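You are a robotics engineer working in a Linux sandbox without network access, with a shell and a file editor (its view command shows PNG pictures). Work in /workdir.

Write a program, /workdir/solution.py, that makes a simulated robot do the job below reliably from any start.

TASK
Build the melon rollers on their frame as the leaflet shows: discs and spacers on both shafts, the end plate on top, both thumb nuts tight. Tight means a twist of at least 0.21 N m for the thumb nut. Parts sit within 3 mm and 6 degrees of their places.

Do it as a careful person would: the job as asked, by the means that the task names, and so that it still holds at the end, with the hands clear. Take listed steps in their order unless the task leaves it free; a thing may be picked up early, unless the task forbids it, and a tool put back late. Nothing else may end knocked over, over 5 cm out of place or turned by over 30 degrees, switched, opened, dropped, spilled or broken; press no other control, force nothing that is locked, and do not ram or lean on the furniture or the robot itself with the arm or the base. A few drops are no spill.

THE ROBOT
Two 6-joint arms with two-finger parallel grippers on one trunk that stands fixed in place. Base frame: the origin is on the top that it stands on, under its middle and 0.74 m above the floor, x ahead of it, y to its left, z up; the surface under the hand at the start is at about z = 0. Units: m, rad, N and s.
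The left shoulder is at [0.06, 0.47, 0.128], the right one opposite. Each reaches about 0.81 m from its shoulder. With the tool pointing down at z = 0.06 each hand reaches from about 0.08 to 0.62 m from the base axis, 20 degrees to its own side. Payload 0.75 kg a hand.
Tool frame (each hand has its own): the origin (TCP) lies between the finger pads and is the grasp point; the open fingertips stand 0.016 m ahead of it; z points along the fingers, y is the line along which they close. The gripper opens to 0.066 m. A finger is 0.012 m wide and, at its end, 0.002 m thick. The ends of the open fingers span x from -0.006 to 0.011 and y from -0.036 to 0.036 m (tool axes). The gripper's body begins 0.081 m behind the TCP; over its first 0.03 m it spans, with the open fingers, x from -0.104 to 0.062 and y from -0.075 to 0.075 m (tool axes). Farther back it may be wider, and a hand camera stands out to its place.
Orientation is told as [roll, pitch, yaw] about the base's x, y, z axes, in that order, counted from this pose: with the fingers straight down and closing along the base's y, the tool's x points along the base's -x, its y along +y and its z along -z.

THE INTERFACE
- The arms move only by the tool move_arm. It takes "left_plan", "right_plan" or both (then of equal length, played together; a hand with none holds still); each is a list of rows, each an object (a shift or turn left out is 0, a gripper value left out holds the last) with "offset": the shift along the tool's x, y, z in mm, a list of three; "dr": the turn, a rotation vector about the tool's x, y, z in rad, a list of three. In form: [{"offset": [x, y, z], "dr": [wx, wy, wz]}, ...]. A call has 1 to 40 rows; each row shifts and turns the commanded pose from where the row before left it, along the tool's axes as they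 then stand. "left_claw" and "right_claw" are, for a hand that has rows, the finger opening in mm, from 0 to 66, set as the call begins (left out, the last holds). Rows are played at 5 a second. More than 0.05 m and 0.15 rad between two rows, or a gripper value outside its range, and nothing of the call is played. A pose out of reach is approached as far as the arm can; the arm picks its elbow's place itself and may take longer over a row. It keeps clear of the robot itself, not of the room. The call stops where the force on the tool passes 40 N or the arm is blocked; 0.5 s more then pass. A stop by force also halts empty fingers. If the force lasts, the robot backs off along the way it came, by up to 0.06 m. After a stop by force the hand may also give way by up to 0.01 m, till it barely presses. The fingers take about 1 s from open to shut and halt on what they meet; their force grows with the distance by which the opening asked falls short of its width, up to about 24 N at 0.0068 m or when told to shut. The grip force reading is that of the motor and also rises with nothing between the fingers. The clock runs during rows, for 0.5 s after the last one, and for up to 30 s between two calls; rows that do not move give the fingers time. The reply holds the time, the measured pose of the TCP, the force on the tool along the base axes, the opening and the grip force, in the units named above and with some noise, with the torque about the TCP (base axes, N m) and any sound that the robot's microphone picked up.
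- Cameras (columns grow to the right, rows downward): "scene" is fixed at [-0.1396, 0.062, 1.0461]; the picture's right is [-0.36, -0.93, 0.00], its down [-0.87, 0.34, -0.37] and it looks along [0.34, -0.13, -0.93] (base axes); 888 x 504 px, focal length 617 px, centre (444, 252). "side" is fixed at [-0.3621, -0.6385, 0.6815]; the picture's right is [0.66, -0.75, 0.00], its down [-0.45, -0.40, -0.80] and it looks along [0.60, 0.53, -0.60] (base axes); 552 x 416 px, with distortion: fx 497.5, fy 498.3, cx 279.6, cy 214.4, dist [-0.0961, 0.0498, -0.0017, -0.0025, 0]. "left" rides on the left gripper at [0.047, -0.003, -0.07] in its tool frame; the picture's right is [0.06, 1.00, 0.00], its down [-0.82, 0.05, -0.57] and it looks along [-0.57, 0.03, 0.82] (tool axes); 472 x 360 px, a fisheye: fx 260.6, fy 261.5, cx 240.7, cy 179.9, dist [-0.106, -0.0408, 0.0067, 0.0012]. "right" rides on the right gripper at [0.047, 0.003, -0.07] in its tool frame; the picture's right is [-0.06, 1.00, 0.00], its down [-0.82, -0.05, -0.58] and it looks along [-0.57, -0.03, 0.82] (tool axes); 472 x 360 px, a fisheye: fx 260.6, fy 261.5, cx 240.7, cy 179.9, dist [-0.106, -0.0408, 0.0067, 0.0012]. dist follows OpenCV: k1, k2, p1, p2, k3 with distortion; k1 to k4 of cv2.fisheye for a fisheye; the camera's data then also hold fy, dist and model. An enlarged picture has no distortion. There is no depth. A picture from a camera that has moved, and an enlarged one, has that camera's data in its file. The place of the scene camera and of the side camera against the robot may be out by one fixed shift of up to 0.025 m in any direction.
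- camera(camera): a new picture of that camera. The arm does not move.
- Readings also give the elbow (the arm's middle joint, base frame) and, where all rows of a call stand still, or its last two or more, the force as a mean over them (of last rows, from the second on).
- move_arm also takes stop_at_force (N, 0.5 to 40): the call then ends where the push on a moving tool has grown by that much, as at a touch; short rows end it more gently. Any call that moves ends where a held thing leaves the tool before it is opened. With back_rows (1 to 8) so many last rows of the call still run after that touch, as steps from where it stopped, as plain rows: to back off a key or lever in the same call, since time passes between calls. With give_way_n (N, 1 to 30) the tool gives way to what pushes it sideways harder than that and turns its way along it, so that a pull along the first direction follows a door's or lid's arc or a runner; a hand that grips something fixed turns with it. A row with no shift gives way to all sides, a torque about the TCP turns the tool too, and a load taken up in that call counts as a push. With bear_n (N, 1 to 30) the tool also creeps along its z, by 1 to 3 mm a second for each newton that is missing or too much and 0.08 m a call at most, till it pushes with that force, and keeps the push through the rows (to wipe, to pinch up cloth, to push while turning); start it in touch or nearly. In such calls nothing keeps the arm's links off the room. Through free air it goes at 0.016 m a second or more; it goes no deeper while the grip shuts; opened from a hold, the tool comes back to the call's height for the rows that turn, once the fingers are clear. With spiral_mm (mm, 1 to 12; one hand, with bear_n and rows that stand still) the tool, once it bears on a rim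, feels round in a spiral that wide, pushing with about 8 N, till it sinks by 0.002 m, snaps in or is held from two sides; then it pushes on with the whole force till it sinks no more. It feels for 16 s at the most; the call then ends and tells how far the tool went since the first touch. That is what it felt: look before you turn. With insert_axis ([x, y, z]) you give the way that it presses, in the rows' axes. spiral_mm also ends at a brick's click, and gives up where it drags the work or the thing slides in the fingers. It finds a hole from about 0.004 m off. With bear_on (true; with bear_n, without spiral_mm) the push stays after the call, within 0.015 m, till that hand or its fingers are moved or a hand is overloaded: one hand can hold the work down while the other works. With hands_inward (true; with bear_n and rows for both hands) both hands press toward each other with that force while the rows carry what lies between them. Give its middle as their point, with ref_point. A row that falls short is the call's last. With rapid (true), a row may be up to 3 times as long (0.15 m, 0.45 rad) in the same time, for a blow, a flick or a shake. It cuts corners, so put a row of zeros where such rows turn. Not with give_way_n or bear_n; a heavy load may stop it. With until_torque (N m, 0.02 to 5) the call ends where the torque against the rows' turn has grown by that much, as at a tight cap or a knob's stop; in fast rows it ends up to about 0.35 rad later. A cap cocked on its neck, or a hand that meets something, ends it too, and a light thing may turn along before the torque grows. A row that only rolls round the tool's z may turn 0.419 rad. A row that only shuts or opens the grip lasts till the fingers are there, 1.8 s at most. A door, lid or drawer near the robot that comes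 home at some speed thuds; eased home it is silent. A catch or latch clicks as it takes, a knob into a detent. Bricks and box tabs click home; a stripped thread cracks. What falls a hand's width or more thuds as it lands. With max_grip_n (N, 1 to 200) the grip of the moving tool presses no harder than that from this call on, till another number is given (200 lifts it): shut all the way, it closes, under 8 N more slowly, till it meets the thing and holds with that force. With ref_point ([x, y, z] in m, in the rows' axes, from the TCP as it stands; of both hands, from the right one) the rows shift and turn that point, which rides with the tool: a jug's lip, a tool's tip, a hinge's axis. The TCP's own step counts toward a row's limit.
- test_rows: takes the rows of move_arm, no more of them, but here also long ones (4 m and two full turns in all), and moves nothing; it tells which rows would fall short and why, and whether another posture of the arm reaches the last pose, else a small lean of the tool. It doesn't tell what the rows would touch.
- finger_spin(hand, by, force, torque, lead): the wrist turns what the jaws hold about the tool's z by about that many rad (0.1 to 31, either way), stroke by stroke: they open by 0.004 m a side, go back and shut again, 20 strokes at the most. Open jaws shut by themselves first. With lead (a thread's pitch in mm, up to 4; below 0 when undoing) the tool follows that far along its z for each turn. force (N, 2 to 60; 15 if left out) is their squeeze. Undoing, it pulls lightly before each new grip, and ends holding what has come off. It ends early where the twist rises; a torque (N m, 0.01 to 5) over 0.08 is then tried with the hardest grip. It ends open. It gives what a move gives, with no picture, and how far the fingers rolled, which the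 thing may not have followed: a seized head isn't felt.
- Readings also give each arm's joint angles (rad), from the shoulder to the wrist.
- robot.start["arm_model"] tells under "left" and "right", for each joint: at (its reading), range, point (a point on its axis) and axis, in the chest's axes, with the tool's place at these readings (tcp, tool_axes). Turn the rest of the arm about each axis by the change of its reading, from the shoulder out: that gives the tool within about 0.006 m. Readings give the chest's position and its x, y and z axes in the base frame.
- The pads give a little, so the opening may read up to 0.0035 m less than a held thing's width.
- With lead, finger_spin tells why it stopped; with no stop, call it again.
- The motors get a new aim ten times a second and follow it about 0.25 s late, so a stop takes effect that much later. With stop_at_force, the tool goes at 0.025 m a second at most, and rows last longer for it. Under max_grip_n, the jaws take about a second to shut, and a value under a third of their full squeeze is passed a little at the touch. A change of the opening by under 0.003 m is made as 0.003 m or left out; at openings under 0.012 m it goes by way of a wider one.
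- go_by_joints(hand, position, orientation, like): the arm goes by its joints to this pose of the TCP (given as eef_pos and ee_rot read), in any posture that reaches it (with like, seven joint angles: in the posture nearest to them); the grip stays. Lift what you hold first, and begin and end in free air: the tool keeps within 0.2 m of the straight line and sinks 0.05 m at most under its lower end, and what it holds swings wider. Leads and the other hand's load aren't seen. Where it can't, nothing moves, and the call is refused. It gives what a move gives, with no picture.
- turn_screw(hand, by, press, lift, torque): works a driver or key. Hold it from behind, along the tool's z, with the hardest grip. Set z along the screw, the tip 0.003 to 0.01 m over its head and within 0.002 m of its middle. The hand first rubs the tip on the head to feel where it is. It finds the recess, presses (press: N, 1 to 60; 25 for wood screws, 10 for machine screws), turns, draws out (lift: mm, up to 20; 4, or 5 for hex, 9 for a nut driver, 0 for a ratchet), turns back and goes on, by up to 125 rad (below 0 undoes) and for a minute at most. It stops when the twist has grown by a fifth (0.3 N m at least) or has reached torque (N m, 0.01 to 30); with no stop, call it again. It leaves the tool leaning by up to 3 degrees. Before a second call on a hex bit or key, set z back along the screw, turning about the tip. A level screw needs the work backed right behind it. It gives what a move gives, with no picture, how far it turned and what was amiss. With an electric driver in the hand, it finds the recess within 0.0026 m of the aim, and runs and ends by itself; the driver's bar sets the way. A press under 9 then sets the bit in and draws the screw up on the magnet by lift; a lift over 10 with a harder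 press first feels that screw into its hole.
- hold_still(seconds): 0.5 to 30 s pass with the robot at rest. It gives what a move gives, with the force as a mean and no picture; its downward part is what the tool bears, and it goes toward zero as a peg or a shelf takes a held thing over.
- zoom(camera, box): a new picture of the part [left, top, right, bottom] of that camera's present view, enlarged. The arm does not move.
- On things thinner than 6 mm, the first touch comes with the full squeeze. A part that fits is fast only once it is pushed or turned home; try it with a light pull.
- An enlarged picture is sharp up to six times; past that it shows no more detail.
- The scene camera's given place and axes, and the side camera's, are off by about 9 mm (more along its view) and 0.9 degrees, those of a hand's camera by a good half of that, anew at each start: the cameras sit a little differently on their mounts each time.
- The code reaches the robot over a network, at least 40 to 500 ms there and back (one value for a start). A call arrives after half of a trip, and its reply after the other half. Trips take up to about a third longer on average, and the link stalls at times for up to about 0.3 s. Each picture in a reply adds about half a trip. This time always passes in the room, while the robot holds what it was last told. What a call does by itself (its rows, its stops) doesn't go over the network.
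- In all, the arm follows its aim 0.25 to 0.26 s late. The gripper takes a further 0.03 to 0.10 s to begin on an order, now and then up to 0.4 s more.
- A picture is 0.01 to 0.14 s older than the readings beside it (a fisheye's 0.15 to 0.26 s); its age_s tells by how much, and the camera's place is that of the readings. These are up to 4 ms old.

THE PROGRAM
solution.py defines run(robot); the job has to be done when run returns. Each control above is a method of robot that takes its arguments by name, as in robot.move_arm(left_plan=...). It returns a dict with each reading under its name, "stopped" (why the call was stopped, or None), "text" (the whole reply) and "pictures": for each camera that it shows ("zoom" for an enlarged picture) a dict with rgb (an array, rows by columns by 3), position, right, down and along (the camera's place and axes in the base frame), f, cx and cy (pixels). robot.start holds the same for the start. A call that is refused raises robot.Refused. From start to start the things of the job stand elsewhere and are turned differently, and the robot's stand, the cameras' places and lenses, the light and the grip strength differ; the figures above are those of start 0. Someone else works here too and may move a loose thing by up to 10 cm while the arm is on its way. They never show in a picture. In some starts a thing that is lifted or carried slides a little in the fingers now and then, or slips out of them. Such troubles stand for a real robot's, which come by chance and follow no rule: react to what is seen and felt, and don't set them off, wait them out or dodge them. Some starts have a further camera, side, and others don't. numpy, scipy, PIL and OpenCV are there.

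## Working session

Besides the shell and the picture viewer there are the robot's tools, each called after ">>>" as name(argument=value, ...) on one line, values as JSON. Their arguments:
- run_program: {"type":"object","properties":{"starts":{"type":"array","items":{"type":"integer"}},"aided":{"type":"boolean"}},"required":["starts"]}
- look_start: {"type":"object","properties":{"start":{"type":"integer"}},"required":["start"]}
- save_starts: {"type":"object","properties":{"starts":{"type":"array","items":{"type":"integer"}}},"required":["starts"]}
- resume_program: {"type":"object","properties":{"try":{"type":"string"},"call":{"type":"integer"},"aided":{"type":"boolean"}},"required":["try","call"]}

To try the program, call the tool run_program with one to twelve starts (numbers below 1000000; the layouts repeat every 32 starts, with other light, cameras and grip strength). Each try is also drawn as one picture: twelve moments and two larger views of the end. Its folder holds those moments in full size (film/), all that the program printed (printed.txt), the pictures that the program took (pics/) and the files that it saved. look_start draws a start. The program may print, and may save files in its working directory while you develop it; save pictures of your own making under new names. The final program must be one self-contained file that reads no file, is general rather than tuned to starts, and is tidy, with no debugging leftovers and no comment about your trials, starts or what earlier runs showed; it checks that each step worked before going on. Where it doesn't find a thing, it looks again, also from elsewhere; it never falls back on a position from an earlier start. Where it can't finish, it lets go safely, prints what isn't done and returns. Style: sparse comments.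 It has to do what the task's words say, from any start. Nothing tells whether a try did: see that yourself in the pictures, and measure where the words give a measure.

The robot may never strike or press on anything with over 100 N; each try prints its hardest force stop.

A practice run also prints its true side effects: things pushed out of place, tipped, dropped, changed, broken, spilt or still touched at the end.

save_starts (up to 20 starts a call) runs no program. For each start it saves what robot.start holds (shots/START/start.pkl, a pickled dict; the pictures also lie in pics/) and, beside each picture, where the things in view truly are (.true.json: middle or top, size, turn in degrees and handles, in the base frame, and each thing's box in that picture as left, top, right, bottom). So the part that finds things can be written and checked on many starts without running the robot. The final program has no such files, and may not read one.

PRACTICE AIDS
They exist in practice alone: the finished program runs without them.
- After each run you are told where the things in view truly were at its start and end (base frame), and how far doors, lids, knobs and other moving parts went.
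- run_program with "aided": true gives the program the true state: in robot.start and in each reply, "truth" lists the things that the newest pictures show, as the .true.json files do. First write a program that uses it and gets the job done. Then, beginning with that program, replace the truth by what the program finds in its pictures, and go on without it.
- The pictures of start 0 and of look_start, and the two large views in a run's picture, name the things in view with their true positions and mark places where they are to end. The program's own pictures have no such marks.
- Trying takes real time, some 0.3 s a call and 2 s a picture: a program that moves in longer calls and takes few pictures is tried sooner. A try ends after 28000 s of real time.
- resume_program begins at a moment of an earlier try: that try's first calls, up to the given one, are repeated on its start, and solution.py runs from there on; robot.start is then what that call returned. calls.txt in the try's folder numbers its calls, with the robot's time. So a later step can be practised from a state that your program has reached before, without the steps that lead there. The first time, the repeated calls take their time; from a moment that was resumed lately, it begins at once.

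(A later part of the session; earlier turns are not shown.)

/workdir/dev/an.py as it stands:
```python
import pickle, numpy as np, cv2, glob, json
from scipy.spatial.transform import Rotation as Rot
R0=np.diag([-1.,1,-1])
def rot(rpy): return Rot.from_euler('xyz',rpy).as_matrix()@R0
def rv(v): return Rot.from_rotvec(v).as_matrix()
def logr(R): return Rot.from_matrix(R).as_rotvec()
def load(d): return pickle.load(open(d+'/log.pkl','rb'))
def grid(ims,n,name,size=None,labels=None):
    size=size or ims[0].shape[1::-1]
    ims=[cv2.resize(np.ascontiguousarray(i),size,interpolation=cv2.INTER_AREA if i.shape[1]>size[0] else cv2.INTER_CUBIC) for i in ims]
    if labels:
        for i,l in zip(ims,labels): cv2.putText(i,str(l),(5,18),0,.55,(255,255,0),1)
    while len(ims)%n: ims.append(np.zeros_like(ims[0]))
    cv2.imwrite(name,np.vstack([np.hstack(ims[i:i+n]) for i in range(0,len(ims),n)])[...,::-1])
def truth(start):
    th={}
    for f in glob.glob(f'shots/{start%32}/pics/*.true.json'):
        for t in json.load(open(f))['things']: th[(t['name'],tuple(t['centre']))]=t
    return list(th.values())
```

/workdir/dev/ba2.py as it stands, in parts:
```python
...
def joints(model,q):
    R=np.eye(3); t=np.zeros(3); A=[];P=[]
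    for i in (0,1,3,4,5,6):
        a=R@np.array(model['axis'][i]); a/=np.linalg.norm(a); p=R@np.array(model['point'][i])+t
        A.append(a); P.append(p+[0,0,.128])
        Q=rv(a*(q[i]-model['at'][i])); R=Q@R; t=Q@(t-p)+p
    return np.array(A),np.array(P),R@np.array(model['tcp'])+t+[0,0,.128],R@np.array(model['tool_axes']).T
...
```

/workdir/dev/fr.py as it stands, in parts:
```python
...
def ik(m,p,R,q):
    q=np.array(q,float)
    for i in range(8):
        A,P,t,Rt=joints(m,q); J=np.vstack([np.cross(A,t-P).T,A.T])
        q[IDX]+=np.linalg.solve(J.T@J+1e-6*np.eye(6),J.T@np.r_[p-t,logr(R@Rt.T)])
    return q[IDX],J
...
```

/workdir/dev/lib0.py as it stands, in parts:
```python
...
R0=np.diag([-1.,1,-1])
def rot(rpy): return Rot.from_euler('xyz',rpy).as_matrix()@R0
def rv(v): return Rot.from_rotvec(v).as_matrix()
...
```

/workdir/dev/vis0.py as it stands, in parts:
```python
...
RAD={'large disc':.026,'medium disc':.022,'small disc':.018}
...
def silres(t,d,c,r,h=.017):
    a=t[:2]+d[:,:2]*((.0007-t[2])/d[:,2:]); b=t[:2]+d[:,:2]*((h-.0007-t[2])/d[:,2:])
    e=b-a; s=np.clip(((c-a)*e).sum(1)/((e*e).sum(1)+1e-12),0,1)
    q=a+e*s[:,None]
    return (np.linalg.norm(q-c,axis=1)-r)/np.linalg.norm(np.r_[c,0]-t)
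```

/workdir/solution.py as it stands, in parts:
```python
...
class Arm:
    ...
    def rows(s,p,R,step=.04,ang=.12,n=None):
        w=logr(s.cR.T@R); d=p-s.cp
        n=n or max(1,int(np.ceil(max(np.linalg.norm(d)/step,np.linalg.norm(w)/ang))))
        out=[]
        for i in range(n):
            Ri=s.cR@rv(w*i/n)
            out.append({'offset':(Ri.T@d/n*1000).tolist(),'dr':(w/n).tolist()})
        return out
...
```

>>> run_program(starts=[0])

```text
start 0: the program ran to its end; ended at 321 s after 23 calls; force stops 0; side effects: none; picture: runs/007_start0/film.png
truly, at the start (base frame, m): large disc middle [0.068, -0.318, 0.009], turned 75.0 degrees; large disc middle [0.183, 0.231, 0.009], turned -59.0 degrees; medium disc middle [0.154, -0.344, 0.009], turned -88.0 degrees; medium disc middle [0.251, 0.117, 0.009], turned -142.0 degrees; small disc middle [0.353, 0.149, 0.009], turned -31.0 degrees; small disc middle [0.354, -0.49, 0.009], turned 153.0 degrees; spacer sleeve middle [0.432, 0.166, 0.01], turned 151.0 degrees; spacer sleeve middle [0.156, 0.363, 0.01], turned -83.0 degrees; small disc middle [0.238, -0.167, 0.009], turned 10.0 degrees; small disc middle [0.234, -0.236, 0.009], turned 53.0 degrees; medium disc middle [0.043, 0.294, 0.009], turned -42.0 degrees; medium disc middle [0.412, -0.087, 0.009], turned 121.0 degrees; large disc middle [0.4, 0.276, 0.009], turned -25.0 degrees; large disc middle [0.396, -0.235, 0.009], turned -74.0 degrees; end plate middle [0.32, -0.042, 0.006], turned -84.0 degrees; thumb nut middle [0.422, 0.036, 0.009], turned 8.0 degrees
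truly, at the end (base frame, m): large disc middle [0.068, -0.318, 0.009], turned 75.0 degrees; large disc middle [0.183, 0.231, 0.009], turned -59.0 degrees; medium disc middle [0.154, -0.344, 0.009], turned -88.0 degrees; medium disc middle [0.251, 0.117, 0.009], turned -142.0 degrees; small disc middle [0.353, 0.149, 0.009], turned -31.0 degrees; small disc middle [0.354, -0.49, 0.009], turned 153.0 degrees; spacer sleeve middle [0.432, 0.166, 0.01], turned 151.0 degrees; spacer sleeve middle [0.156, 0.363, 0.01], turned -83.0 degrees; small disc middle [0.238, -0.167, 0.009], turned 10.0 degrees; small disc middle [0.234, -0.236, 0.009], turned 53.0 degrees; medium disc middle [0.043, 0.294, 0.009], turned -42.0 degrees; medium disc middle [0.412, -0.087, 0.009], turned 121.0 degrees; large disc middle [0.4, 0.276, 0.009], turned -25.0 degrees; large disc middle [0.396, -0.235, 0.009], turned -74.0 degrees; end plate middle [0.32, -0.042, 0.006], turned -84.0 degrees; thumb nut middle [0.422, 0.036, 0.009], turned 8.0 degrees
[ 268.9 -124.9  197.4] err [-1.1 -4.9 -2.6] [ 0.6 -0.1  0.1] F [-5.8, -10.9, -6.5] w 0.066 0.1 
left t 65.4 p [318.5 176.7 219.5] err [ 1.4 -1.2 -7.6] [0.7 0.7 0. ] F [9.8, -11.7, 5.7] w 0.066 0.0 
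after left t 126.5 p [ 269.1 -121.5  197.6] err [-0.9 -1.5 -2.4] [ 0.4 -0.1  0.2] F [-0.7, -0.7, -0.3] w 0.066 0.1 
 t 127.7 p [ 269.9 -217.1  146. ] err [-0.1  2.9 -4. ] [-0.3  0.4  0.2] F [7.0, 10.3, 3.0] w 0.066 0.2 
 t 128.9 p [ 268.8 -122.7  201.4] err [-1.2 -2.7  1.4] [ 0.6 -0.1  0.1] F [-6.4, -10.7, -6.8] w 0.066 0.0 
again t 190.1 p [ 269.5 -119.5  201.4] err [-0.5  0.5  1.4] [ 0.3 -0.1  0.3] F [0.1, -0.5, 0.2] w 0.066 0.1 
gbj t 191.3 p [ 270.  -217.2  191.5] err [ 0.   2.8 -8.5] [-1.3  1.  -0.1] F [7.2, 10.3, 4.9] w 0.066 0.0 
time: 191.3
left_eef_pos: [0.3173, 0.1793, 0.2259]
left_ee_rot: [0.011, 0.007, -0.002]
left_contact_force: [-1.2, 0.5, -0.5]
left_ft_torque: [-0.03, -0.05, -0.01]
left_gripper_width: 0.066
left_grasp_
 t 192.5 p [ 268.4 -122.1  194.2] err [-1.6 -2.1 -5.8] [-0.7  0.3  0. ] F [-6.2, -11.2, -5.6] w 0.066 0.1 
after gbj t 253.7 p [ 268.8 -119.1  193.5] err [-1.2  0.9 -6.5] [-0.9  0.4  0.1] F [-0.7, -1.0, 0.7] w 0.066 0.1 
 t 255.5 p [ 308.  -325.3  192.8] err [-2.   4.7 -7.2] [-0.9  1.1  0. ] F [9.5, 5.4, 4.9] w 0.066 0.1 
 t 256.9 p [ 310.5 -329.    44.4] err [0.5 1.  4.4] [-0.2 -0.   0.1] F [2.2, 0.6, 4.9] w 0.066 0.1 
touch t 259.1 p [ 309.9 -329.7   16.4] err [-0.1  0.3 16.4] [-0.1 -0.2 -0.1] F [3.2, 1.0, 0.0] w 0.0659 0.1 stopped in row 8 (right hand): the force on the tool changed by as much as was asked; the commanded pose now lies on the row's line, as far along as the tool got
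time: 259.1
left_eef_pos: [0.3173, 0.1793, 0.2261]
left_ee_rot: [0.011, 0.007, -0.002]
left_contact_force: [-0.2, 0.2, -0.1]
left_ft_torque: [-0.02, 0.0, 0.01]
left_gripper_width: 0.066
left_grasp_force: 0.1
left_joint angles: [0.846, 0.105, 0.0, 1.447, 0.0, 1.602, 0.843]
left_elbow: [0.1201, 0.4019
up t 260.1 p [ 305.5 -331.7   58.5] err [-4.5 -1.7  8.5] [-1.1  1.7 -0.1] F [-0.7, -0.8, -8.1] w 0.066 0.0 
after touch t 321.3 p [ 308.3 -330.5   65. ] err [-1.7 -0.5 15. ] [-0.6  0.9 -0.2] F [1.0, 0.7, -0.8] w 0.066 0.0 
{'stopped': None, 'text': 'right hand would fall short: row 1 (row 1: the arm is stretched; short by 0.223 m and 0.0 rad; no clear posture reaches the last pose from here)', 'right hand would fall short': 'row 1 (row 1: the arm is stretched; short by 0.223 m and 0.0 rad; no clear posture reaches the last pose from here)', 'pictures': {}}
```

```bash
cd /workdir; d=$(ls -d runs/* | tail -1); cut -c1-150 $d/printed.txt | head -14
```

```text
 t 1.0 p [ 274.  -118.3  194.2] err [ 4.   1.7 -5.8] [-0.8  0.6  0.1] F [6.5, 13.5, 4.0] w 0.066 0.0 
plain t 62.2 p [ 273.3 -120.8  197.7] err [ 3.3 -0.8 -2.3] [0.  0.1 0. ] F [1.1, 2.8, 0.5] w 0.066 0.2 
 t 63.4 p [ 272.  -216.2  148.9] err [ 2.   3.8 -1.1] [-0.3  0.4  0.2] F [7.5, 9.5, 2.1] w 0.066 0.1 
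 t 64.6 p [ 268.9 -124.9  197.4] err [-1.1 -4.9 -2.6] [ 0.6 -0.1  0.1] F [-5.8, -10.9, -6.5] w 0.066 0.1 
left t 65.4 p [318.5 176.7 219.5] err [ 1.4 -1.2 -7.6] [0.7 0.7 0. ] F [9.8, -11.7, 5.7] w 0.066 0.0 
after left t 126.5 p [ 269.1 -121.5  197.6] err [-0.9 -1.5 -2.4] [ 0.4 -0.1  0.2] F [-0.7, -0.7, -0.3] w 0.066 0.1 
 t 127.7 p [ 269.9 -217.1  146. ] err [-0.1  2.9 -4. ] [-0.3  0.4  0.2] F [7.0, 10.3, 3.0] w 0.066 0.2 
 t 128.9 p [ 268.8 -122.7  201.4] err [-1.2 -2.7  1.4] [ 0.6 -0.1  0.1] F [-6.4, -10.7, -6.8] w 0.066 0.0 
again t 190.1 p [ 269.5 -119.5  201.4] err [-0.5  0.5  1.4] [ 0.3 -0.1  0.3] F [0.1, -0.5, 0.2] w 0.066 0.1 
gbj t 191.3 p [ 270.  -217.2  191.5] err [ 0.   2.8 -8.5] [-1.3  1.  -0.1] F [7.2, 10.3, 4.9] w 0.066 0.0 
time: 191.3
left_eef_pos: [0.3173, 0.1793, 0.2259]
left_ee_rot: [0.011, 0.007, -0.002]
left_contact_force: [-1.2, 0.5, -0.5]
```

```bash
cd /workdir; cat > dev/fr2.py <<'E'
from fr import *
np.set_printoptions(linewidth=200,suppress=True,precision=2)
def grav(m,q):
    A,P,t,_=joints(m,q); g=np.array([0,0,-9.8]); cg=P[4]*.7+t*.3
    return np.array([A[j]@sum(np.cross(c-P[j],g)*w for c,w,k in ((.5*(P[1]+P[2]),.8,1),(P[3],.7,2),(cg,.9,5)) if k>=j) for j in range(6)])
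for st in (0,2,6):
  s,L=load(f'runs/006_start{st}')
  for h in ('left','right'):
    m=s['arm_model'][h]; p0=np.array(s[h+'_eef_pos']); Rs=rot(s[h+'_ee_rot']); Q=R0@Rs.T
    M=[l for l in L if l['kind']=='move' and l['h']==h]
    QM=[ik(m,np.array(l['r'][h+'_eef_pos']),rot(l['r'][h+'_ee_rot']),l['r'][h+'_joint angles'])[0] for l in M]
    G=np.array([grav(m,l['r'][h+'_joint angles']) for l in M])
    def errs(dp):
        E=[];S=[];prev=None
        for l,qm in zip(M,QM):
            cp=p0+dp+Q@(l['cp']-p0); cR=Q@l['cR']; qc=ik(m,cp,cR,l['r'][h+'_joint angles'])[0]
            if prev is not None:
                qb=ik(m,cp+.1*(prev[0]-cp),cR@rv(.1*logr(cR.T@prev[1])),l['r'][h+'_joint angles'])[0]; S.append((qc-qb)*10)
            else: S.append(np.zeros(6))
            prev=(cp,cR); E.append(qc-qm)
        return np.array(E),np.array(S)
    E,S=errs(np.zeros(3)); D=[(errs(np.eye(3)[k]*.001)[0]-E) for k in range(3)]
    ok=abs(S)>.04
    def f(x):
        e=E+sum(D[k]*x[k] for k in range(3))
        return ((e*1000-np.sign(S)*(x[3:9]+x[9:15]*abs(G))+x[15:21]*G)*ok).ravel()
    r=least_squares(lambda x:np.r_[f(x),x[9:]*.3],np.zeros(21),loss='soft_l1'); x=r.x
    print(st,h[0],'dp',x[:3],'b0',x[3:9],'b1',x[9:15][[1,2,4]],'sag',x[15:21][[1,2,3,4]],'res',np.sqrt((f(x).reshape(-1,6)**2).sum(0)/ok.sum(0)))
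print(G.mean(0),G.std(0))
E
python3 dev/fr2.py
```

```text
0 l dp [-1.29  2.    3.63] b0 [2.21 7.64 3.37 2.33 3.11 7.32] b1 [1.52 0.86 3.23] sag [ 2.87 -0.45  7.94 58.77] res [5.47 4.19 6.99 2.74 5.59 7.21]
0 r dp [-0.76 -1.61  6.5 ] b0 [  1.82   7.16 -22.87   1.73   4.51   7.07] b1 [1.47 7.94 4.37] sag [ 2.49  1.07 -0.58 -9.78] res [3.59 4.69 7.63 4.49 5.44 4.51]
2 l dp [-1.14  0.83  1.57] b0 [ 2.48  6.21 13.92  1.02  4.74  3.63] b1 [ 1.89 -1.99 -4.74] sag [ 2.92  0.57  1.98 25.19] res [2.5  4.39 5.86 3.   4.51 3.45]
2 r dp [-0.81  0.84  4.07] b0 [2.75 9.09 9.05 2.54 4.01 2.96] b1 [ 1.4  -0.13  2.07] sag [3.08 1.78 3.76 4.32] res [3.15 4.   3.59 5.12 2.88 3.77]
6 l dp [ 0.8  -0.19  5.23] b0 [ 1.12  7.2  31.12  2.26  4.21  1.96] b1 [ 1.32 -5.53 -4.14] sag [  0.91   3.88   7.32 -10.89] res [ 4.98  7.1  10.19  3.05  6.07  5.69]
6 r dp [-1.76  0.45  4.75] b0 [ 3.49  3.76 17.58  0.75  3.03  4.59] b1 [ 2.07 -1.98  4.5 ] sag [ 2.51  0.65  2.76 -9.67] res [4.88 5.41 7.1  4.66 5.12 5.12]
[ 0.    5.38  3.96 -0.01  0.03  0.  ] [0.   1.42 0.14 0.07 0.06 0.  ]
```

```bash
cd /workdir; cat > dev/kin.py <<'E'
from vis0 import *
def Rz(a):
    a=np.asarray(a,float); c,s,o=np.cos(a),np.sin(a),np.zeros_like(a); return np.stack([c,-s,o,s,c,o,o,o,o+1],-1).reshape(a.shape+(3,3))
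def Ry(a):
    a=np.asarray(a,float); c,s,o=np.cos(a),np.sin(a),np.zeros_like(a); return np.stack([c,o,s,o,o+1,o,-s,o,c],-1).reshape(a.shape+(3,3))
def fk(S,q,L=(.3059,.1965,.3,.2)):
    a,b,e,r,p,w=np.moveaxis(q,-1,0)
    R=Rz(a)@Ry(b+e)@Rz(r)@Ry(p)@Rz(w)
    h=L[0]*np.sin(b+L[1])+L[2]*np.sin(b+e); v=L[0]*np.cos(b+L[1])+L[2]*np.cos(b+e)
    return S+np.stack([h*np.cos(a),h*np.sin(a),v],-1)+L[3]*R[...,2],R
def canon(h,q): s=-1 if h=='left' else 1; return np.array([s*q[0],q[1],q[3],s*q[4],q[5],s*q[6]])
SH={'left':np.array([.06,.47,.128]),'right':np.array([.06,-.47,.128])}
if __name__=='__main__':
  np.set_printoptions(linewidth=200,suppress=True,precision=2)
  for h in SH:
    Q=[];P=[];RR=[]
    for st in (0,2,6):
        s,L=load(f'runs/006_start{st}')
        for l in L:
            if l['kind']=='move' and l['h']==h: Q.append(canon(h,l['r'][h+'_joint angles'])); P.append(l['r'][h+'_eef_pos']); RR.append(rot(l['r'][h+'_ee_rot']))
    Q=np.array(Q);P=np.array(P)
    r=least_squares(lambda x:(fk(SH[h]+x[4:],Q,x[:4])[0]-P).ravel(),[.3059,.1965,.3,.2,0,0,0]); print(h,r.x.round(5).tolist(),r.fun.std()*1e3, np.std([logr(a.T@b) for a,b in zip(fk(SH[h],Q)[1],RR)],0)*1e3)
  for st,h in ((6,'right'),(2,'left'),(0,'left')):
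    s,V=pickle.load(open(f'tmp/ba{st}.pkl','rb')); T=[t for t in truth(st) if t['name'] in RAD]; X0=np.array([t['centre'] for t in T])
    W=[v for v in V if v['l']['h']==h]; O=[]
    for k,v in enumerate(W):
        r=v['l']['r']; cam=v['cam']; Rt=rot(r[h+'_ee_rot']); p=np.array(r[h+'_eef_pos']); v['q']=canon(h,r[h+'_joint angles']); v['mR']=Rt.T@cam.R; v['mt']=Rt.T@(cam.t-p)
        R=rv(v['x'][3:])@cam.R; t=cam.t+v['x'][:3]; p0,Rr=fk(SH[h],v['q']); v['dp']=p-p0; v['dR']=Rr.T@Rt
        for i,d in v['obs']:
            c=least_squares(lambda c:260*silres(t,d@R.T,c[:2],c[2]),np.r_[X0[i,:2],RAD[T[i]['name']]],loss='soft_l1',f_scale=.3).x
            e=R.T@(np.r_[c[:2],.0085]-t); O.append((k,i,e/np.linalg.norm(e)))
    K=np.array([o[0] for o in O]); I=np.array([o[1] for o in O]); D=np.array([o[2] for o in O]); Q=np.array([v['q'] for v in W]); n=len(W)
    def f(x,sig):
        dq=x[:6]+x[36:].reshape(n,6); p,R=fk(SH[h],Q+dq); p=p+[v['dp'] for v in W]; R=R@np.array([v['dR'] for v in W])
        t=p+R@(W[0]['mt']+x[6:9]); R=R@rv(x[9:12])@W[0]['mR']; X=np.c_[X0[:,:2]+x[12:36].reshape(12,2),np.full(12,.0085)]
        e=np.einsum('nij,ni->nj',R[K],X[I]-t[K]); e/=np.linalg.norm(e,axis=1)[:,None]
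        return np.r_[(e-D).ravel()*260/.2,x[12:36]/.0003,x[:6]/[.02,.02,.02,.06,.03,.002],x[6:9]/.006,x[9:12]/.05,(x[36:].reshape(n,6)/sig).ravel()]
    for sig in (np.full(6,1e-6),np.array([.002,.002,.002,.01,.004,.004])):
        r=least_squares(f,np.zeros(36+6*n),args=(sig,),loss='soft_l1',x_scale='jac'); print(st,h,'rms px',(r.fun[:3*len(O)].std()*.2*1.22).round(2),np.degrees(r.x[:6]),r.x[6:9]*1e3,np.degrees(r.x[9:12]))
    for v,d in zip(W,r.x[36:].reshape(n,6)): print('  ',v['l']['tag'].ljust(3),len(v['obs']),v['q'],np.degrees(d))
E
python3 dev/kin.py
```

```text
left [0.306, 0.19551, 0.29995, 0.19954, 0.00019, -0.0001, -0.00035] 0.25689552458341997 [1.   0.95 1.16]
right [0.30593, 0.1958, 0.30002, 0.19973, 4e-05, -2e-05, -5e-05] 0.26553694128440974 [1.02 0.89 0.98]
6 right rms px 0.45 [-1.07 -0.39 -0.29  5.11 -1.46 -0.01] [  9.01 -10.48   1.43] [ 0.18 -0.24 -4.01]
6 right rms px 0.13 [-1.49 -1.61  1.34  5.48 -2.08 -0.01] [  9.29 -10.41   0.32] [ 0.23 -0.18 -4.09]
   0   6 [ 0.79 -0.35  2.26  0.11  1.19  0.91] [-0.05 -0.05 -0.03 -0.05  0.01 -0.33]
   0b  6 [ 0.79 -0.34  2.26  0.11  1.18  0.91] [ 0.02 -0.05 -0.06 -0.13 -0.03 -0.11]
   1   6 [ 0.59 -0.04  1.79  0.01  1.44  1.31] [-0.14  0.05  0.16 -0.36 -0.13 -0.03]
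   3   5 [0.77 0.1  1.81 0.03 1.3  0.86] [ 0.02  0.24 -0.04 -0.12  0.01 -0.05]
   4   5 [ 0.63 -0.2   1.99 -0.04  1.38  0.95] [-0.02 -0.04 -0.   -0.29  0.02  0.07]
   4b  5 [ 0.63 -0.19  1.99 -0.04  1.38  0.95] [-0.03 -0.06 -0.01 -0.36  0.02  0.  ]
   5   4 [ 1.06 -0.15  2.12 -0.11  1.17  0.93] [ 0.14 -0.05 -0.15  0.21 -0.03 -0.25]
   6   5 [ 0.47 -0.    1.75  0.08  1.48 -0.54] [-0.04  0.03  0.08 -0.25 -0.   -0.08]
   6b  5 [ 0.48  0.02  1.74  0.08  1.48 -0.54] [-0.04  0.03  0.07 -0.3  -0.03 -0.09]
   8   4 [ 1.16  0.09  1.56 -0.1   1.25  2.02] [-0.   -0.04 -0.02  0.08 -0.02  0.03]
   8b  4 [ 1.16  0.13  1.54 -0.1   1.25  2.02] [ 0.01 -0.04 -0.01  0.07  0.08  0.03]
   9   4 [0.94 0.33 1.24 0.22 1.33 0.33] [ 0.    0.04  0.04 -0.03  0.06  0.17]
   10  3 [ 1.13  0.31  1.29  0.28  1.51 -0.02] [ 0.06  0.01 -0.02  0.23 -0.06 -0.01]
   10b 3 [ 1.13  0.32  1.29  0.28  1.52 -0.02] [ 0.07  0.01 -0.01  0.19 -0.04 -0.03]
   11  4 [1.06 0.32 1.26 0.07 1.54 0.  ] [ 0.15  0.07  0.07  0.07 -0.09  0.09]
   12  5 [1.17 0.09 1.55 0.06 1.43 1.46] [ 0.05 -0.05 -0.09  0.09 -0.01  0.08]
   12b 5 [1.17 0.09 1.55 0.06 1.43 1.45] [ 0.05 -0.01 -0.07  0.14 -0.01 -0.05]
   13  4 [1.11 0.2  1.42 0.18 1.37 1.61] [-0.08 -0.    0.01  0.21 -0.03 -0.13]
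   14  6 [ 1.16  0.21  1.41 -0.22  1.22  1.66] [-0.02 -0.03  0.    0.21  0.02  0.18]
   14b 6 [ 1.16  0.25  1.4  -0.22  1.21  1.65] [ 0.01 -0.04 -0.02  0.11  0.08  0.16]
   15  6 [0.94 0.62 0.72 0.23 1.78 0.69] [-0.17  0.21  0.18  0.24  0.17  0.31]
2 left rms px 0.7 [-0.39 -0.12  0.2   1.99  0.38  0.  ] [ 0.96 -5.84 -7.07] [0.   0.22 2.17]
2 left rms px 0.56 [-0.35  0.13 -0.16  1.91  0.56  0.  ] [ 0.53 -5.68 -6.46] [-0.01  0.21  2.31]
   0   3 [-0.73 -0.19  2.24  0.21  1.12 -0.65] [-0.05 -0.02  0.   -0.03  0.06  0.06]
   0b  3 [-0.73 -0.16  2.24  0.21  1.12 -0.65] [-0.03  0.01 -0.   -0.05  0.05  0.08]
   1   3 [-0.55 -0.04  1.91 -0.23  1.24 -0.58] [-0.04  0.09  0.01 -0.09 -0.03 -0.02]
   2   3 [-0.76 -0.34  2.31  0.07  1.04 -0.56] [ 0.01  0.1   0.09 -0.02 -0.07  0.06]
   2b  3 [-0.76 -0.34  2.31  0.07  1.04 -0.55] [-0.02  0.07  0.17  0.02 -0.22  0.06]
   3   3 [-0.98 -0.26  2.04  0.06  1.28 -2.14] [-0.01  0.01  0.    0.02 -0.05  0.  ]
   5   3 [-0.81  0.02  1.8  -0.07  1.42 -1.79] [-0.05 -0.05 -0.05  0.04  0.05  0.01]
   7   5 [-0.79 -0.08  1.82 -0.01  1.4  -1.4 ] [-0.02 -0.08 -0.05 -0.12  0.02 -0.02]
   8   6 [-1.3   0.18  1.42  0.13  1.56 -2.02] [-0.05 -0.03 -0.02  0.13  0.03 -0.06]
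   8b  6 [-1.31  0.22  1.4   0.13  1.58 -2.03] [-0.04 -0.02 -0.01  0.1   0.04  0.04]
   9   8 [-1.23  0.5   0.93 -0.13  1.77 -1.18] [ 0.09 -0.03 -0.03  0.01  0.05 -0.04]
   10  5 [-1.2   0.56  0.83 -0.13  1.82 -0.71] [ 0.04 -0.   -0.    0.06  0.01  0.04]
   10b 5 [-1.2   0.61  0.81 -0.13  1.83 -0.71] [0.06 0.   0.   0.09 0.04 0.08]
   11  8 [-1.3   0.27  1.33  0.14  1.56 -1.25] [ 0.05 -0.05  0.01  0.02  0.04  0.03]
   12  5 [-1.09  0.26  1.35  0.12  1.21 -2.13] [ 0.18 -0.15 -0.08 -0.42  0.07  0.29]
   12b 5 [-1.08  0.29  1.34  0.12  1.22 -2.12] [-0.22  0.12  0.04  0.28 -0.17 -0.26]
   13  3 [-0.89  0.35  1.18 -0.27  1.66 -0.23] [ 0.05 -0.02 -0.02  0.01  0.01 -0.1 ]
   14  4 [-1.01  0.45  1.03 -0.21  1.48 -0.55] [ 0.   -0.    0.   -0.01 -0.   -0.08]
   14b 4 [-1.    0.49  1.02 -0.21  1.48 -0.56] [ 0.01  0.02  0.    0.   -0.02 -0.15]
   15  5 [-1.06  0.31  1.32 -0.16  1.22 -0.81] [ 0.02  0.04  0.01 -0.05  0.04 -0.02]
0 left rms px 0.29 [ 0.92 -0.54  0.38 -2.48 -0.1   0.  ] [-0.17  0.91 -4.81] [ 0.65  0.46 -1.47]
0 left rms px 0.18 [ 1.11 -0.45  0.19 -2.65  0.1  -0.  ] [-0.3   0.9  -4.47] [ 0.62  0.5  -1.22]
   1   4 [-0.55 -0.04  1.91 -0.23  1.24 -0.57] [-0.01  0.07  0.03  0.09 -0.05  0.3 ]
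   3   3 [-0.97 -0.27  2.05  0.05  1.28 -2.14] [ 0.01  0.02 -0.06  0.17  0.03  0.2 ]
   8   5 [-1.3   0.17  1.42  0.13  1.57 -2.02] [-0.01  0.    0.02  0.04 -0.01  0.07]
   8b  5 [-1.3   0.21  1.41  0.13  1.57 -2.02] [-0.05 -0.02  0.03  0.13  0.    0.11]
   9   4 [-1.22  0.48  0.95 -0.14  1.76 -1.18] [ 0.01 -0.03 -0.   -0.02  0.06 -0.06]
   10  6 [-1.21  0.55  0.84 -0.13  1.81 -0.72] [-0.05 -0.04 -0.03  0.01  0.03 -0.17]
   10b 6 [-1.2   0.59  0.83 -0.14  1.82 -0.72] [ 0.07 -0.05 -0.05 -0.12  0.03 -0.08]
   11  5 [-1.3   0.25  1.34  0.14  1.56 -1.25] [-0.03 -0.05 -0.    0.04  0.   -0.04]
   12  3 [-1.08  0.24  1.36  0.11  1.22 -2.11] [-0.02 -0.01 -0.01 -0.11  0.    0.02]
   12b 3 [-1.08  0.28  1.34  0.11  1.22 -2.12] [-0.04 -0.   -0.01 -0.05  0.02  0.06]
   13  6 [-0.89  0.34  1.19 -0.27  1.66 -0.23] [ 0.02  0.03  0.05  0.01 -0.11 -0.08]
   14  6 [-1.    0.43  1.06 -0.21  1.47 -0.55] [ 0.05  0.03  0.02 -0.08 -0.02 -0.09]
   14b 6 [-1.    0.48  1.02 -0.21  1.48 -0.56] [ 0.03  0.01  0.03 -0.08 -0.03 -0.07]
   15  5 [-1.05  0.3   1.32 -0.16  1.23 -0.81] [ 0.04  0.03 -0.01 -0.08  0.03 -0.05]
```

```bash
cd /workdir; cat > dev/p_arm.py <<'E'
import numpy as np
import cv2
from scipy import ndimage as ndi
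from scipy.optimize import least_squares
from scipy.spatial.transform import Rotation

MM = 1e-3
UP = np.array([0., 0, 1])
DOWN = np.diag([-1., 1, -1])
UPPER, BEND, FORE, HAND = .306, .1957, .3, .1997
LIMITS = np.array([[-3., 3.], [-1.78, 1.2], [.25, 3.05], [-3., 3.], [-1.8, 2.16], [-3., 3.]])


def rv(v):
    return Rotation.from_rotvec(v).as_matrix()


def logr(R):
    return Rotation.from_matrix(R).as_rotvec()


def rz(a):
    return rv(np.multiply.outer(a, UP))


def ry(a):
    return rv(np.multiply.outer(a, [0., 1, 0]))


def norm(v):
    return np.linalg.norm(v, axis=-1)


def unit(v):
    return v / (norm(v)[..., None] + 1e-12)


def wrap(a, period=2 * np.pi):
    return (a + period / 2) % period - period / 2


def tr(R):
    return np.swapaxes(R, -1, -2)


def fk(shoulder, q):
    a, b, e, r, p, w = np.moveaxis(q, -1, 0)
    R = rz(a) @ ry(b + e) @ rz(r) @ ry(p) @ rz(w)
    h = UPPER * np.sin(b + BEND) + FORE * np.sin(b + e)
    v = UPPER * np.cos(b + BEND) + FORE * np.cos(b + e)
    return shoulder + np.stack([h * np.cos(a), h * np.sin(a), v], -1) + HAND * R[..., 2], R


def ik(shoulder, p, R):
    d = p - HAND * R[..., 2] - shoulder
    a = np.arctan2(d[..., 1], d[..., 0])
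    bend = np.arccos(np.clip((norm(d) ** 2 - UPPER ** 2 - FORE ** 2) / (2 * UPPER * FORE), -1, 1))
    b = np.arctan2(norm(d[..., :2]), d[..., 2]) - np.arctan2(FORE * np.sin(bend), UPPER + FORE * np.cos(bend))
    W = tr(rz(a) @ ry(b + bend)) @ R
    return np.stack([a, b - BEND, bend + BEND, np.arctan2(W[..., 1, 2], W[..., 0, 2]),
                     np.arccos(np.clip(W[..., 2, 2], -1, 1)), np.arctan2(W[..., 2, 1], -W[..., 2, 0])], -1)


def gravity(q):
    """Rough gravity torques (N m) on shoulder and elbow."""
    elbow = 3.7 * np.sin(q[..., 1] + q[..., 2]) + .5 * np.sin(q[..., 1] + q[..., 2] + q[..., 4])
    return elbow + 6 * np.sin(q[..., 1] + BEND), elbow


class Arm:
    """One arm. Poses are true ones: the readings corrected by the joint offsets found from pictures."""

    def __init__(self, robot, name):
        self.robot, self.name = robot, name
        start = robot.start
        self.shoulder = np.array(start['chest position']) + start['arm_model'][name]['point'][1]
        self.offsets = np.zeros(6)
        self.read(start)
        self.lag = np.zeros((6, 2))
        self.lag_cov = np.tile(np.diag([.005, .003]) ** 2, (6, 1, 1))
        self.cmd = fk(self.shoulder, self.q + self.lead(self.q, 0))

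    def read(self, reply):
        self.reply = reply
        R = Rotation.from_euler('xyz', reply[self.name + '_ee_rot']).as_matrix() @ DOWN
        self.q = ik(self.shoulder, np.array(reply[self.name + '_eef_pos']), R)
        self.width = reply[self.name + '_gripper_width']
        self.force = np.array(reply[self.name + '_contact_force'])

    @property
    def pose(self):
        return fk(self.shoulder, self.q + self.offsets)

    def joints(self, p, R):
        return ik(self.shoulder, np.asarray(p, float), R) - self.offsets

    def lead(self, q, way):
        """How far the command must lead the joints to overcome sag and friction."""
        shoulder, elbow = gravity(q)
        sag, friction = np.zeros(q.shape), np.zeros(q.shape) + [.003, .007, .007, .002, .004, .004]
        sag[..., 1], sag[..., 2] = -.0028 * shoulder, -.001 * elbow
        friction[..., 1] += .0016 * abs(shoulder)
        return sag + self.lag[:, 0] + way * np.maximum(friction + self.lag[:, 1], 0)

    def learn(self, goal, way, travel):
        for j in range(6):
            P = self.lag_cov[j]
            P += np.diag([.001 ** 2 + (.004 * min(travel, 1)) ** 2, .0004 ** 2 + (.001 * min(travel, 1)) ** 2])
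            if abs(way[j]) > .5:
                H = np.array([1, way[j]])
                gain = P @ H / (H @ P @ H + .0012 ** 2)
                self.lag[j] += gain * np.clip(goal[j] - self.q[j], -.02, .02)
                P -= np.outer(gain, H @ P)
        self.lag[:, 1] = np.clip(self.lag[:, 1], -.005, .008)

    def play(self, poses, claw=None, **options):
        rows, (p0, R0) = [], self.cmd
        for p, R in poses:
            n = int(max(norm(p - p0) / .0495, norm(logr(R0.T @ R)) / .148)) + 1
            turn, shift = logr(R0.T @ R) / n, (p - p0) / n
            for _ in range(n):
                rows.append(({'offset': (R0.T @ shift / MM).tolist(), 'dr': turn.tolist()}, p0 + shift, R0 @ rv(turn)))
                p0, R0 = rows[-1][1:]
        for i in range(0, len(rows), 40):
            part = rows[i:i + 40]
            args = {self.name + '_plan': [r[0] for r in part], **options}
            if claw is not None:
                args[self.name + '_claw'] = float(np.clip(claw / MM, 0, 66))
            self.read(self.robot.move_arm(**args))
            self.cmd = part[-1][1:]
            if self.reply['stopped']:
                return False
        return True

    def follow(self, path, claw=None, rest=True, free=True, **options):
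        """Leads the joints along the path, with the friction fed forward."""
        path, start = np.array(path), self.q
        steps = np.diff(np.vstack([start, path]), axis=0)
        ways = np.clip(steps * len(path) ** .5 / .0015, -1, 1)
        aims = list(path + self.lead(path, ways))
        if rest:
            aims += [aims[-1], path[-1] + self.lead(path[-1], 0)]
        done = self.play([fk(self.shoulder, q) for q in aims], claw, **options)
        if done and free:
            self.learn(path[-1], ways[-1], abs(steps).sum(0).max())
        return done

    def line(self, p, R, step=.04, start=None):
        """Joint path that takes the TCP straight to the pose, turning the wrist the way its stops allow."""
        q0, q1 = self.q if start is None else start, self.joints(p, R)
        p0 = fk(self.shoulder, q0 + self.offsets)[0]
        n = int(max(norm(p - p0) / step, (abs(q1 - q0)[[0, 3, 5]].max() + .3 * abs(q1 - q0)[0]) / .13)) + 1
        s = np.arange(1, n + 1)[:, None] / n
        if n > 3:
            s = np.r_[[[.4 / n]], s[:-1], [[1 - .4 / n]], [[1]]]
        leans = [np.cross(-UP, fk(self.shoulder, q + self.offsets)[1][:, 2]) for q in (q0, q1)]
        leans = [unit(v) * np.arcsin(min(norm(v), 1)) for v in leans]
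        path = self.joints(p0 + s * (p - p0), rv(leans[0] + s * (leans[1] - leans[0])) @ DOWN)
        path[:, 5] = (q0[5] + s * (q1[5] - q0[5]))[:, 0]
        return path

    def go(self, p, R=None, step=.04, within=None, claw=None, tries=4):
        p, R = np.asarray(p, float), self.pose[1] if R is None else R
        done = self.follow(self.line(p, R, step), claw)
        for _ in range(tries if within else 0):
            miss = self.pose[0] - p
            if not done or norm(miss * [1, 1, .6]) < within:
                break
            done = self.follow([self.joints(p, R)])
        return done

    def grip(self, width, rows=1, **options):
        return self.play([self.cmd] * rows, width, **options)
E
cat > dev/dbg.py <<'E'
import pickle
LOG=[]
np.set_printoptions(linewidth=200,suppress=True,precision=1)
def show(a,tag,p=None,R=None):
    mp,mR=a.pose
    print(tag,'t',a.reply['time'],mp*1e3,'' if p is None else ('err',((mp-p)*1e3).round(1).tolist()),'' if R is None else np.degrees(logr(mR@R.T)),'F',a.force,'w',a.width,a.reply[a.name+'_grasp_force'],(a.reply['stopped'] or '')[:200],a.reply.get('sound',''))
def snap(a,tag,cam=None,box=None):
    r=a.robot.camera(camera=cam or a.name) if box is None else a.robot.zoom(camera=cam or a.name,box=box)
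    p=list(r['pictures'].values())[0]
    LOG.append(dict(kind='pic',h=a.name,cam=cam or a.name,tag=tag,pic=p,q=a.q,w=a.width,truth=r.get('truth')))
    return r
def dump(robot): pickle.dump((robot.start,LOG),open('log.pkl','wb'))
E
cat > dev/e4.py <<'E'
def run(robot):
    L,a=Arm(robot,'left'),Arm(robot,'right')
    a.offsets=np.radians([-0.31,0.3,-0.31,1.12,0.07,0])
    L.go([.3,.4,.22],DOWN)
    rng=np.random.default_rng(0)
    for k in range(4):
        p=np.array([rng.uniform(.2,.3),rng.uniform(-.1,0),.21]); R=rz(rng.uniform(-1,1))@DOWN
        E=[]
        a.go(p,R); E.append((a.pose[0]-p)*1e3)
        for i in range(3): a.follow([a.joints(p,R)]); E.append((a.pose[0]-p)*1e3)
        for i in range(2): p=p-[0,0,.01]; a.go(p,R,step=.005); E.append((a.pose[0]-p)*1e3)
        print(*E)
        a.go(p+[0,-.1,.03])
    print(a.lag.T*1e3)
    def near(r,name,xy):
        return min([t for t in r['truth'] if t['name']==name],key=lambda t:norm(np.array(t['centre'][:2])-xy))
    c=np.array([.396,-.235,0]); R=DOWN
    a.go(c+[0,0,.09],R,within=.001); snap(a,'hover'); snap(a,'full',box=[0,0,472,360])
    a.go(c+[0,0,.019],R,step=.02,within=.001); show(a,'down',c+[0,0,.019],R); snap(a,'down',box=[110,40,370,240])
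    a.grip(0); show(a,'grip'); a.grip(0,3); show(a,'grip'); snap(a,'grip',box=[110,40,370,240])
    a.go(c+[0,0,.1],R); show(a,'lift'); r=snap(a,'lift',box=[110,40,370,240]); print(near(r,'large disc',c[:2]))
    S=np.array([.2247,-.094,0])
    a.go([.27,-.15,.2],R); a.go(S+[.047,0,.19],R,within=.001); snap(a,'over'); snap(a,'overz',box=[190,0,290,80])
    a.go(S+[0,0,.187],R,within=.0007); show(a,'above',S+[0,0,.187],R); r=snap(a,'above',box=[110,40,370,240]); print(near(r,'large disc',S[:2]))
    snap(a,'s',cam='side',box=[235,130,315,200])
    for z in (.17,.16,.15,.14,.12,.1,.09):
        a.follow(a.line(S+[0,0,z],R,step=.005),free=False); show(a,f'z{z}',S+[0,0,z],R)
        if a.pose[0][2]>z+.005: break
        if z in (.16,.12): snap(a,'s',cam='side',box=[225,130,325,230])
    r=snap(a,'in',box=[110,40,370,240]); print(near(r,'large disc',S[:2]))
    a.follow(a.line(S+[0,0,.06],R,step=.004),free=False,rest=False,stop_at_force=6); show(a,'palm')
    snap(a,'s',cam='side',box=[225,130,325,260])
    a.grip(.062,3); show(a,'open'); print(a.reply['text'][-300:]); r=snap(a,'rel'); print(near(r,'large disc',S[:2]))
    dump(robot)
E
cat dev/p_arm.py dev/dbg.py dev/e4.py > solution.py; python3 -c "
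import pickle,numpy as np
exec(open('solution.py').read())
class Rb: start=pickle.load(open('shots/0/start.pkl','rb'))
for h in ('left','right'):
    a=Arm(Rb,h); print(a.q.round(3).tolist(),Rb.start[h+'_joint angles'],logr(a.cmd[1]@DOWN.T)*1e3,(a.cmd[0]-a.pose[0])*1e3); print(a.line(np.array([.3,.1,.2]),rz(1)@DOWN)[-1], a.joints([.3,.1,.2],rz(1)@DOWN))
"
```

```text
[-0.883, 0.163, 1.367, 0.002, 1.625, -0.88] [0.881, 0.161, 0.0, 1.37, 0.0, 1.625, 0.878] [-4.4 -5.7 -3. ] [-0.6  0.8  7.7]
[-1.   0.3  1.3  0.   1.6 -2. ] [-1.   0.3  1.3  0.   1.6 -2. ]
[1.053, 0.314, 0.996, 0.0, 1.845, 1.053] [1.054, 0.316, 0.0, 0.993, 0.0, 1.847, 1.052] [ 6.9 -3.8  0. ] [-1.1 -2.   8.9]
[1.2 1.  0.2 0.  2.  0.2] [1.2 1.  0.2 0.  2.  0.2]
```

>>> run_program(starts=[0], aided=true)

```text
start 0: the program ran to its end; ended at 82 s after 60 calls; force stops 0; side effects: none; picture: runs/008_start0/film.png
truly, at the start (base frame, m): large disc middle [0.068, -0.318, 0.009], turned 75.0 degrees; large disc middle [0.183, 0.231, 0.009], turned -59.0 degrees; medium disc middle [0.154, -0.344, 0.009], turned -88.0 degrees; medium disc middle [0.251, 0.117, 0.009], turned -142.0 degrees; small disc middle [0.353, 0.149, 0.009], turned -31.0 degrees; small disc middle [0.354, -0.49, 0.009], turned 153.0 degrees; spacer sleeve middle [0.432, 0.166, 0.01], turned 151.0 degrees; spacer sleeve middle [0.156, 0.363, 0.01], turned -83.0 degrees; small disc middle [0.238, -0.167, 0.009], turned 10.0 degrees; small disc middle [0.234, -0.236, 0.009], turned 53.0 degrees; medium disc middle [0.043, 0.294, 0.009], turned -42.0 degrees; medium disc middle [0.412, -0.087, 0.009], turned 121.0 degrees; large disc middle [0.4, 0.276, 0.009], turned -25.0 degrees; large disc middle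 [0.396, -0.235, 0.009], turned -74.0 degrees; end plate middle [0.32, -0.042, 0.006], turned -84.0 degrees; thumb nut middle [0.422, 0.036, 0.009], turned 8.0 degrees
truly, at the end (base frame, m): large disc middle [0.068, -0.318, 0.009], turned 75.0 degrees; large disc middle [0.183, 0.231, 0.009], turned -59.0 degrees; medium disc middle [0.154, -0.344, 0.009], turned -88.0 degrees; medium disc middle [0.251, 0.117, 0.009], turned -142.0 degrees; small disc middle [0.353, 0.149, 0.009], turned -31.0 degrees; small disc middle [0.354, -0.49, 0.009], turned 153.0 degrees; spacer sleeve middle [0.432, 0.166, 0.01], turned 151.0 degrees; spacer sleeve middle [0.156, 0.363, 0.01], turned -83.0 degrees; small disc middle [0.238, -0.167, 0.009], turned 10.0 degrees; small disc middle [0.234, -0.236, 0.009], turned 53.0 degrees; medium disc middle [0.043, 0.294, 0.009], turned -42.0 degrees; medium disc middle [0.412, -0.087, 0.009], turned 121.0 degrees; large disc middle [0.4, 0.276, 0.009], turned -25.0 degrees; large disc middle [0.377, -0.164, 0.009], turned -75.0 degrees; end plate middle [0.32, -0.042, 0.006], turned -84.0 degrees; thumb nut middle [0.422, 0.036, 0.009], turned 8.0 degrees
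[-0.7  0.2 -2.7] [-0.1  0.9 -1.8] [ 0.2  0.1 -0.2] [ 0.   0.1 -0.1] [-0.5 -0.2 -0.6] [ 0.7  0.6 -0.4]
[-0.4 -2.1  1.5] [ 0.6  1.1 -0.9] [ 0.7  1.9 -0.7] [-0.1 -0.1 -0.5] [-0.7  0.   1. ] [-0.6 -0.6 -2.3]
[0.9 1.4 1.3] [ 0.2 -0.5 -1.1] [ 0.1 -0.7 -1.9] [-0.4 -1.1 -1.1] [0.2 0.  1.6] [-0.8  1.2  1.7]
[ 1.5 -0.9  2.3] [-0.7  1.2  0.4] [-1.1  0.6 -1.4] [-0.8  1.1  1. ] [-0.2  0.6 -3.3] [-0.1  0.4 -1.2]
[[ 0.2 -9.4 14.8  1.7 -9.2  1.4]
 [ 1.  -0.3 -2.8  1.1 -3.2 -0.3]]
down t 58.9 [ 395.8 -235.1   19.8] ('err', [-0.2, -0.1, 0.8]) [ 0.1  0.  -0. ] F [ 2.2  0.2 -1.5] w 0.066 0.0  
grip t 60.6 [ 395.7 -235.2   19.9]   F [-2.4 -0.3 -1.1] w 0.0 17.4  
grip t 61.8 [ 395.7 -235.2   20. ]   F [-1.6 -0.5 -2.9] w 0.0 17.0  
lift t 63.5 [ 394.5 -236.4   98.8]   F [ 3.6  2.1 -1.2] w 0.0 17.3  
{'name': 'large disc', 'centre': [0.377, -0.164, 0.009], 'size': [0.052, 0.052, 0.017], 'yaw': -75.0, 'tilt': 0, 'foot_top_z': [0.0, 0.017]}
above t 75.2 [225.1 -94.  187.8] ('err', [0.4, 0.0, 0.8]) [-0.   0.1 -0.3] F [1.9 4.2 0.4] w 0.0 17.5  
{'name': 'large disc', 'centre': [0.377, -0.164, 0.009], 'size': [0.052, 0.052, 0.017], 'yaw': -75.0, 'tilt': 0, 'foot_top_z': [0.0, 0.017]}
z0.17 t 77.7 [224.  -96.3 175.9] ('err', [-0.7, -2.3, 5.9]) [ 0.6 -0.3 -0.1] F [-0.2  0.7  7.1] w 0.0 17.4  
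{'name': 'large disc', 'centre': [0.377, -0.164, 0.009], 'size': [0.052, 0.052, 0.017], 'yaw': -75.0, 'tilt': 0, 'foot_top_z': [0.0, 0.017]}
palm t 78.8 [223.1 -97.7 176.1]   F [-2.8 -5.1 -3.4] w 0.0 17.2 stopped in row 2 (right hand): the force on the tool changed by as much as was asked; the commanded pose now lies on the row's line, as far along as the tool got 
open t 81.4 [223.1 -97.7 176.3]   F [-1.2 -2.4 -0.9] w 0.0619 0.1  

right_grasp_force: 0.1
right_joint angles: [1.162, 0.161, 0.0, 1.536, -0.019, 1.44, 1.157]
right_elbow: [0.1021, -0.3721, 0.4149]
right joints allow a turn about the tool's z of: [1.745, -4.189]
chest position: [-0.0001, 0.0002, 0.128]
chest axes: [[1.0, 0.0, 0.0], [0.0, 1.0, 0.0], [0.0, 0.0, 1.0]]
{'name': 'large disc', 'centre': [0.377, -0.164, 0.009], 'size': [0.052, 0.052, 0.017], 'yaw': -75.0, 'tilt': 0, 'foot_top_z': [0.0, 0.017]}
```

```bash
cd /workdir; d=$(ls -d runs/* | tail -1); cut -c1-250 $d/printed.txt | head -12; python3 -c "
import sys; sys.path.insert(0,'dev')
from an import *
s,L=load('$d'); grid([l['pic']['rgb'] for l in L],4,'tmp/a.png',(472,360),[l['tag'] for l in L]); print([(l['tag'],l['pic']['f'],l['pic']['cx'],l['pic']['cy']) for l in L][:4])"
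```

```text
[-0.7  0.2 -2.7] [-0.1  0.9 -1.8] [ 0.2  0.1 -0.2] [ 0.   0.1 -0.1] [-0.5 -0.2 -0.6] [ 0.7  0.6 -0.4]
[-0.4 -2.1  1.5] [ 0.6  1.1 -0.9] [ 0.7  1.9 -0.7] [-0.1 -0.1 -0.5] [-0.7  0.   1. ] [-0.6 -0.6 -2.3]
[0.9 1.4 1.3] [ 0.2 -0.5 -1.1] [ 0.1 -0.7 -1.9] [-0.4 -1.1 -1.1] [0.2 0.  1.6] [-0.8  1.2  1.7]
[ 1.5 -0.9  2.3] [-0.7  1.2  0.4] [-1.1  0.6 -1.4] [-0.8  1.1  1. ] [-0.2  0.6 -3.3] [-0.1  0.4 -1.2]
[[ 0.2 -9.4 14.8  1.7 -9.2  1.4]
 [ 1.  -0.3 -2.8  1.1 -3.2 -0.3]]
down t 58.9 [ 395.8 -235.1   19.8] ('err', [-0.2, -0.1, 0.8]) [ 0.1  0.  -0. ] F [ 2.2  0.2 -1.5] w 0.066 0.0  
grip t 60.6 [ 395.7 -235.2   19.9]   F [-2.4 -0.3 -1.1] w 0.0 17.4  
grip t 61.8 [ 395.7 -235.2   20. ]   F [-1.6 -0.5 -2.9] w 0.0 17.0  
lift t 63.5 [ 394.5 -236.4   98.8]   F [ 3.6  2.1 -1.2] w 0.0 17.3  
{'name': 'large disc', 'centre': [0.377, -0.164, 0.009], 'size': [0.052, 0.052, 0.017], 'yaw': -75.0, 'tilt': 0, 'foot_top_z': [0.0, 0.017]}
above t 75.2 [225.1 -94.  187.8] ('err', [0.4, 0.0, 0.8]) [-0.   0.1 -0.3] F [1.9 4.2 0.4] w 0.0 17.5  
[('hover', 260.6, 240.7, 179.9), ('full', 110.0, 235.8, 235.8), ('down', 338.3, 237.7, 317.2), ('grip', 338.3, 237.7, 317.2)]
```

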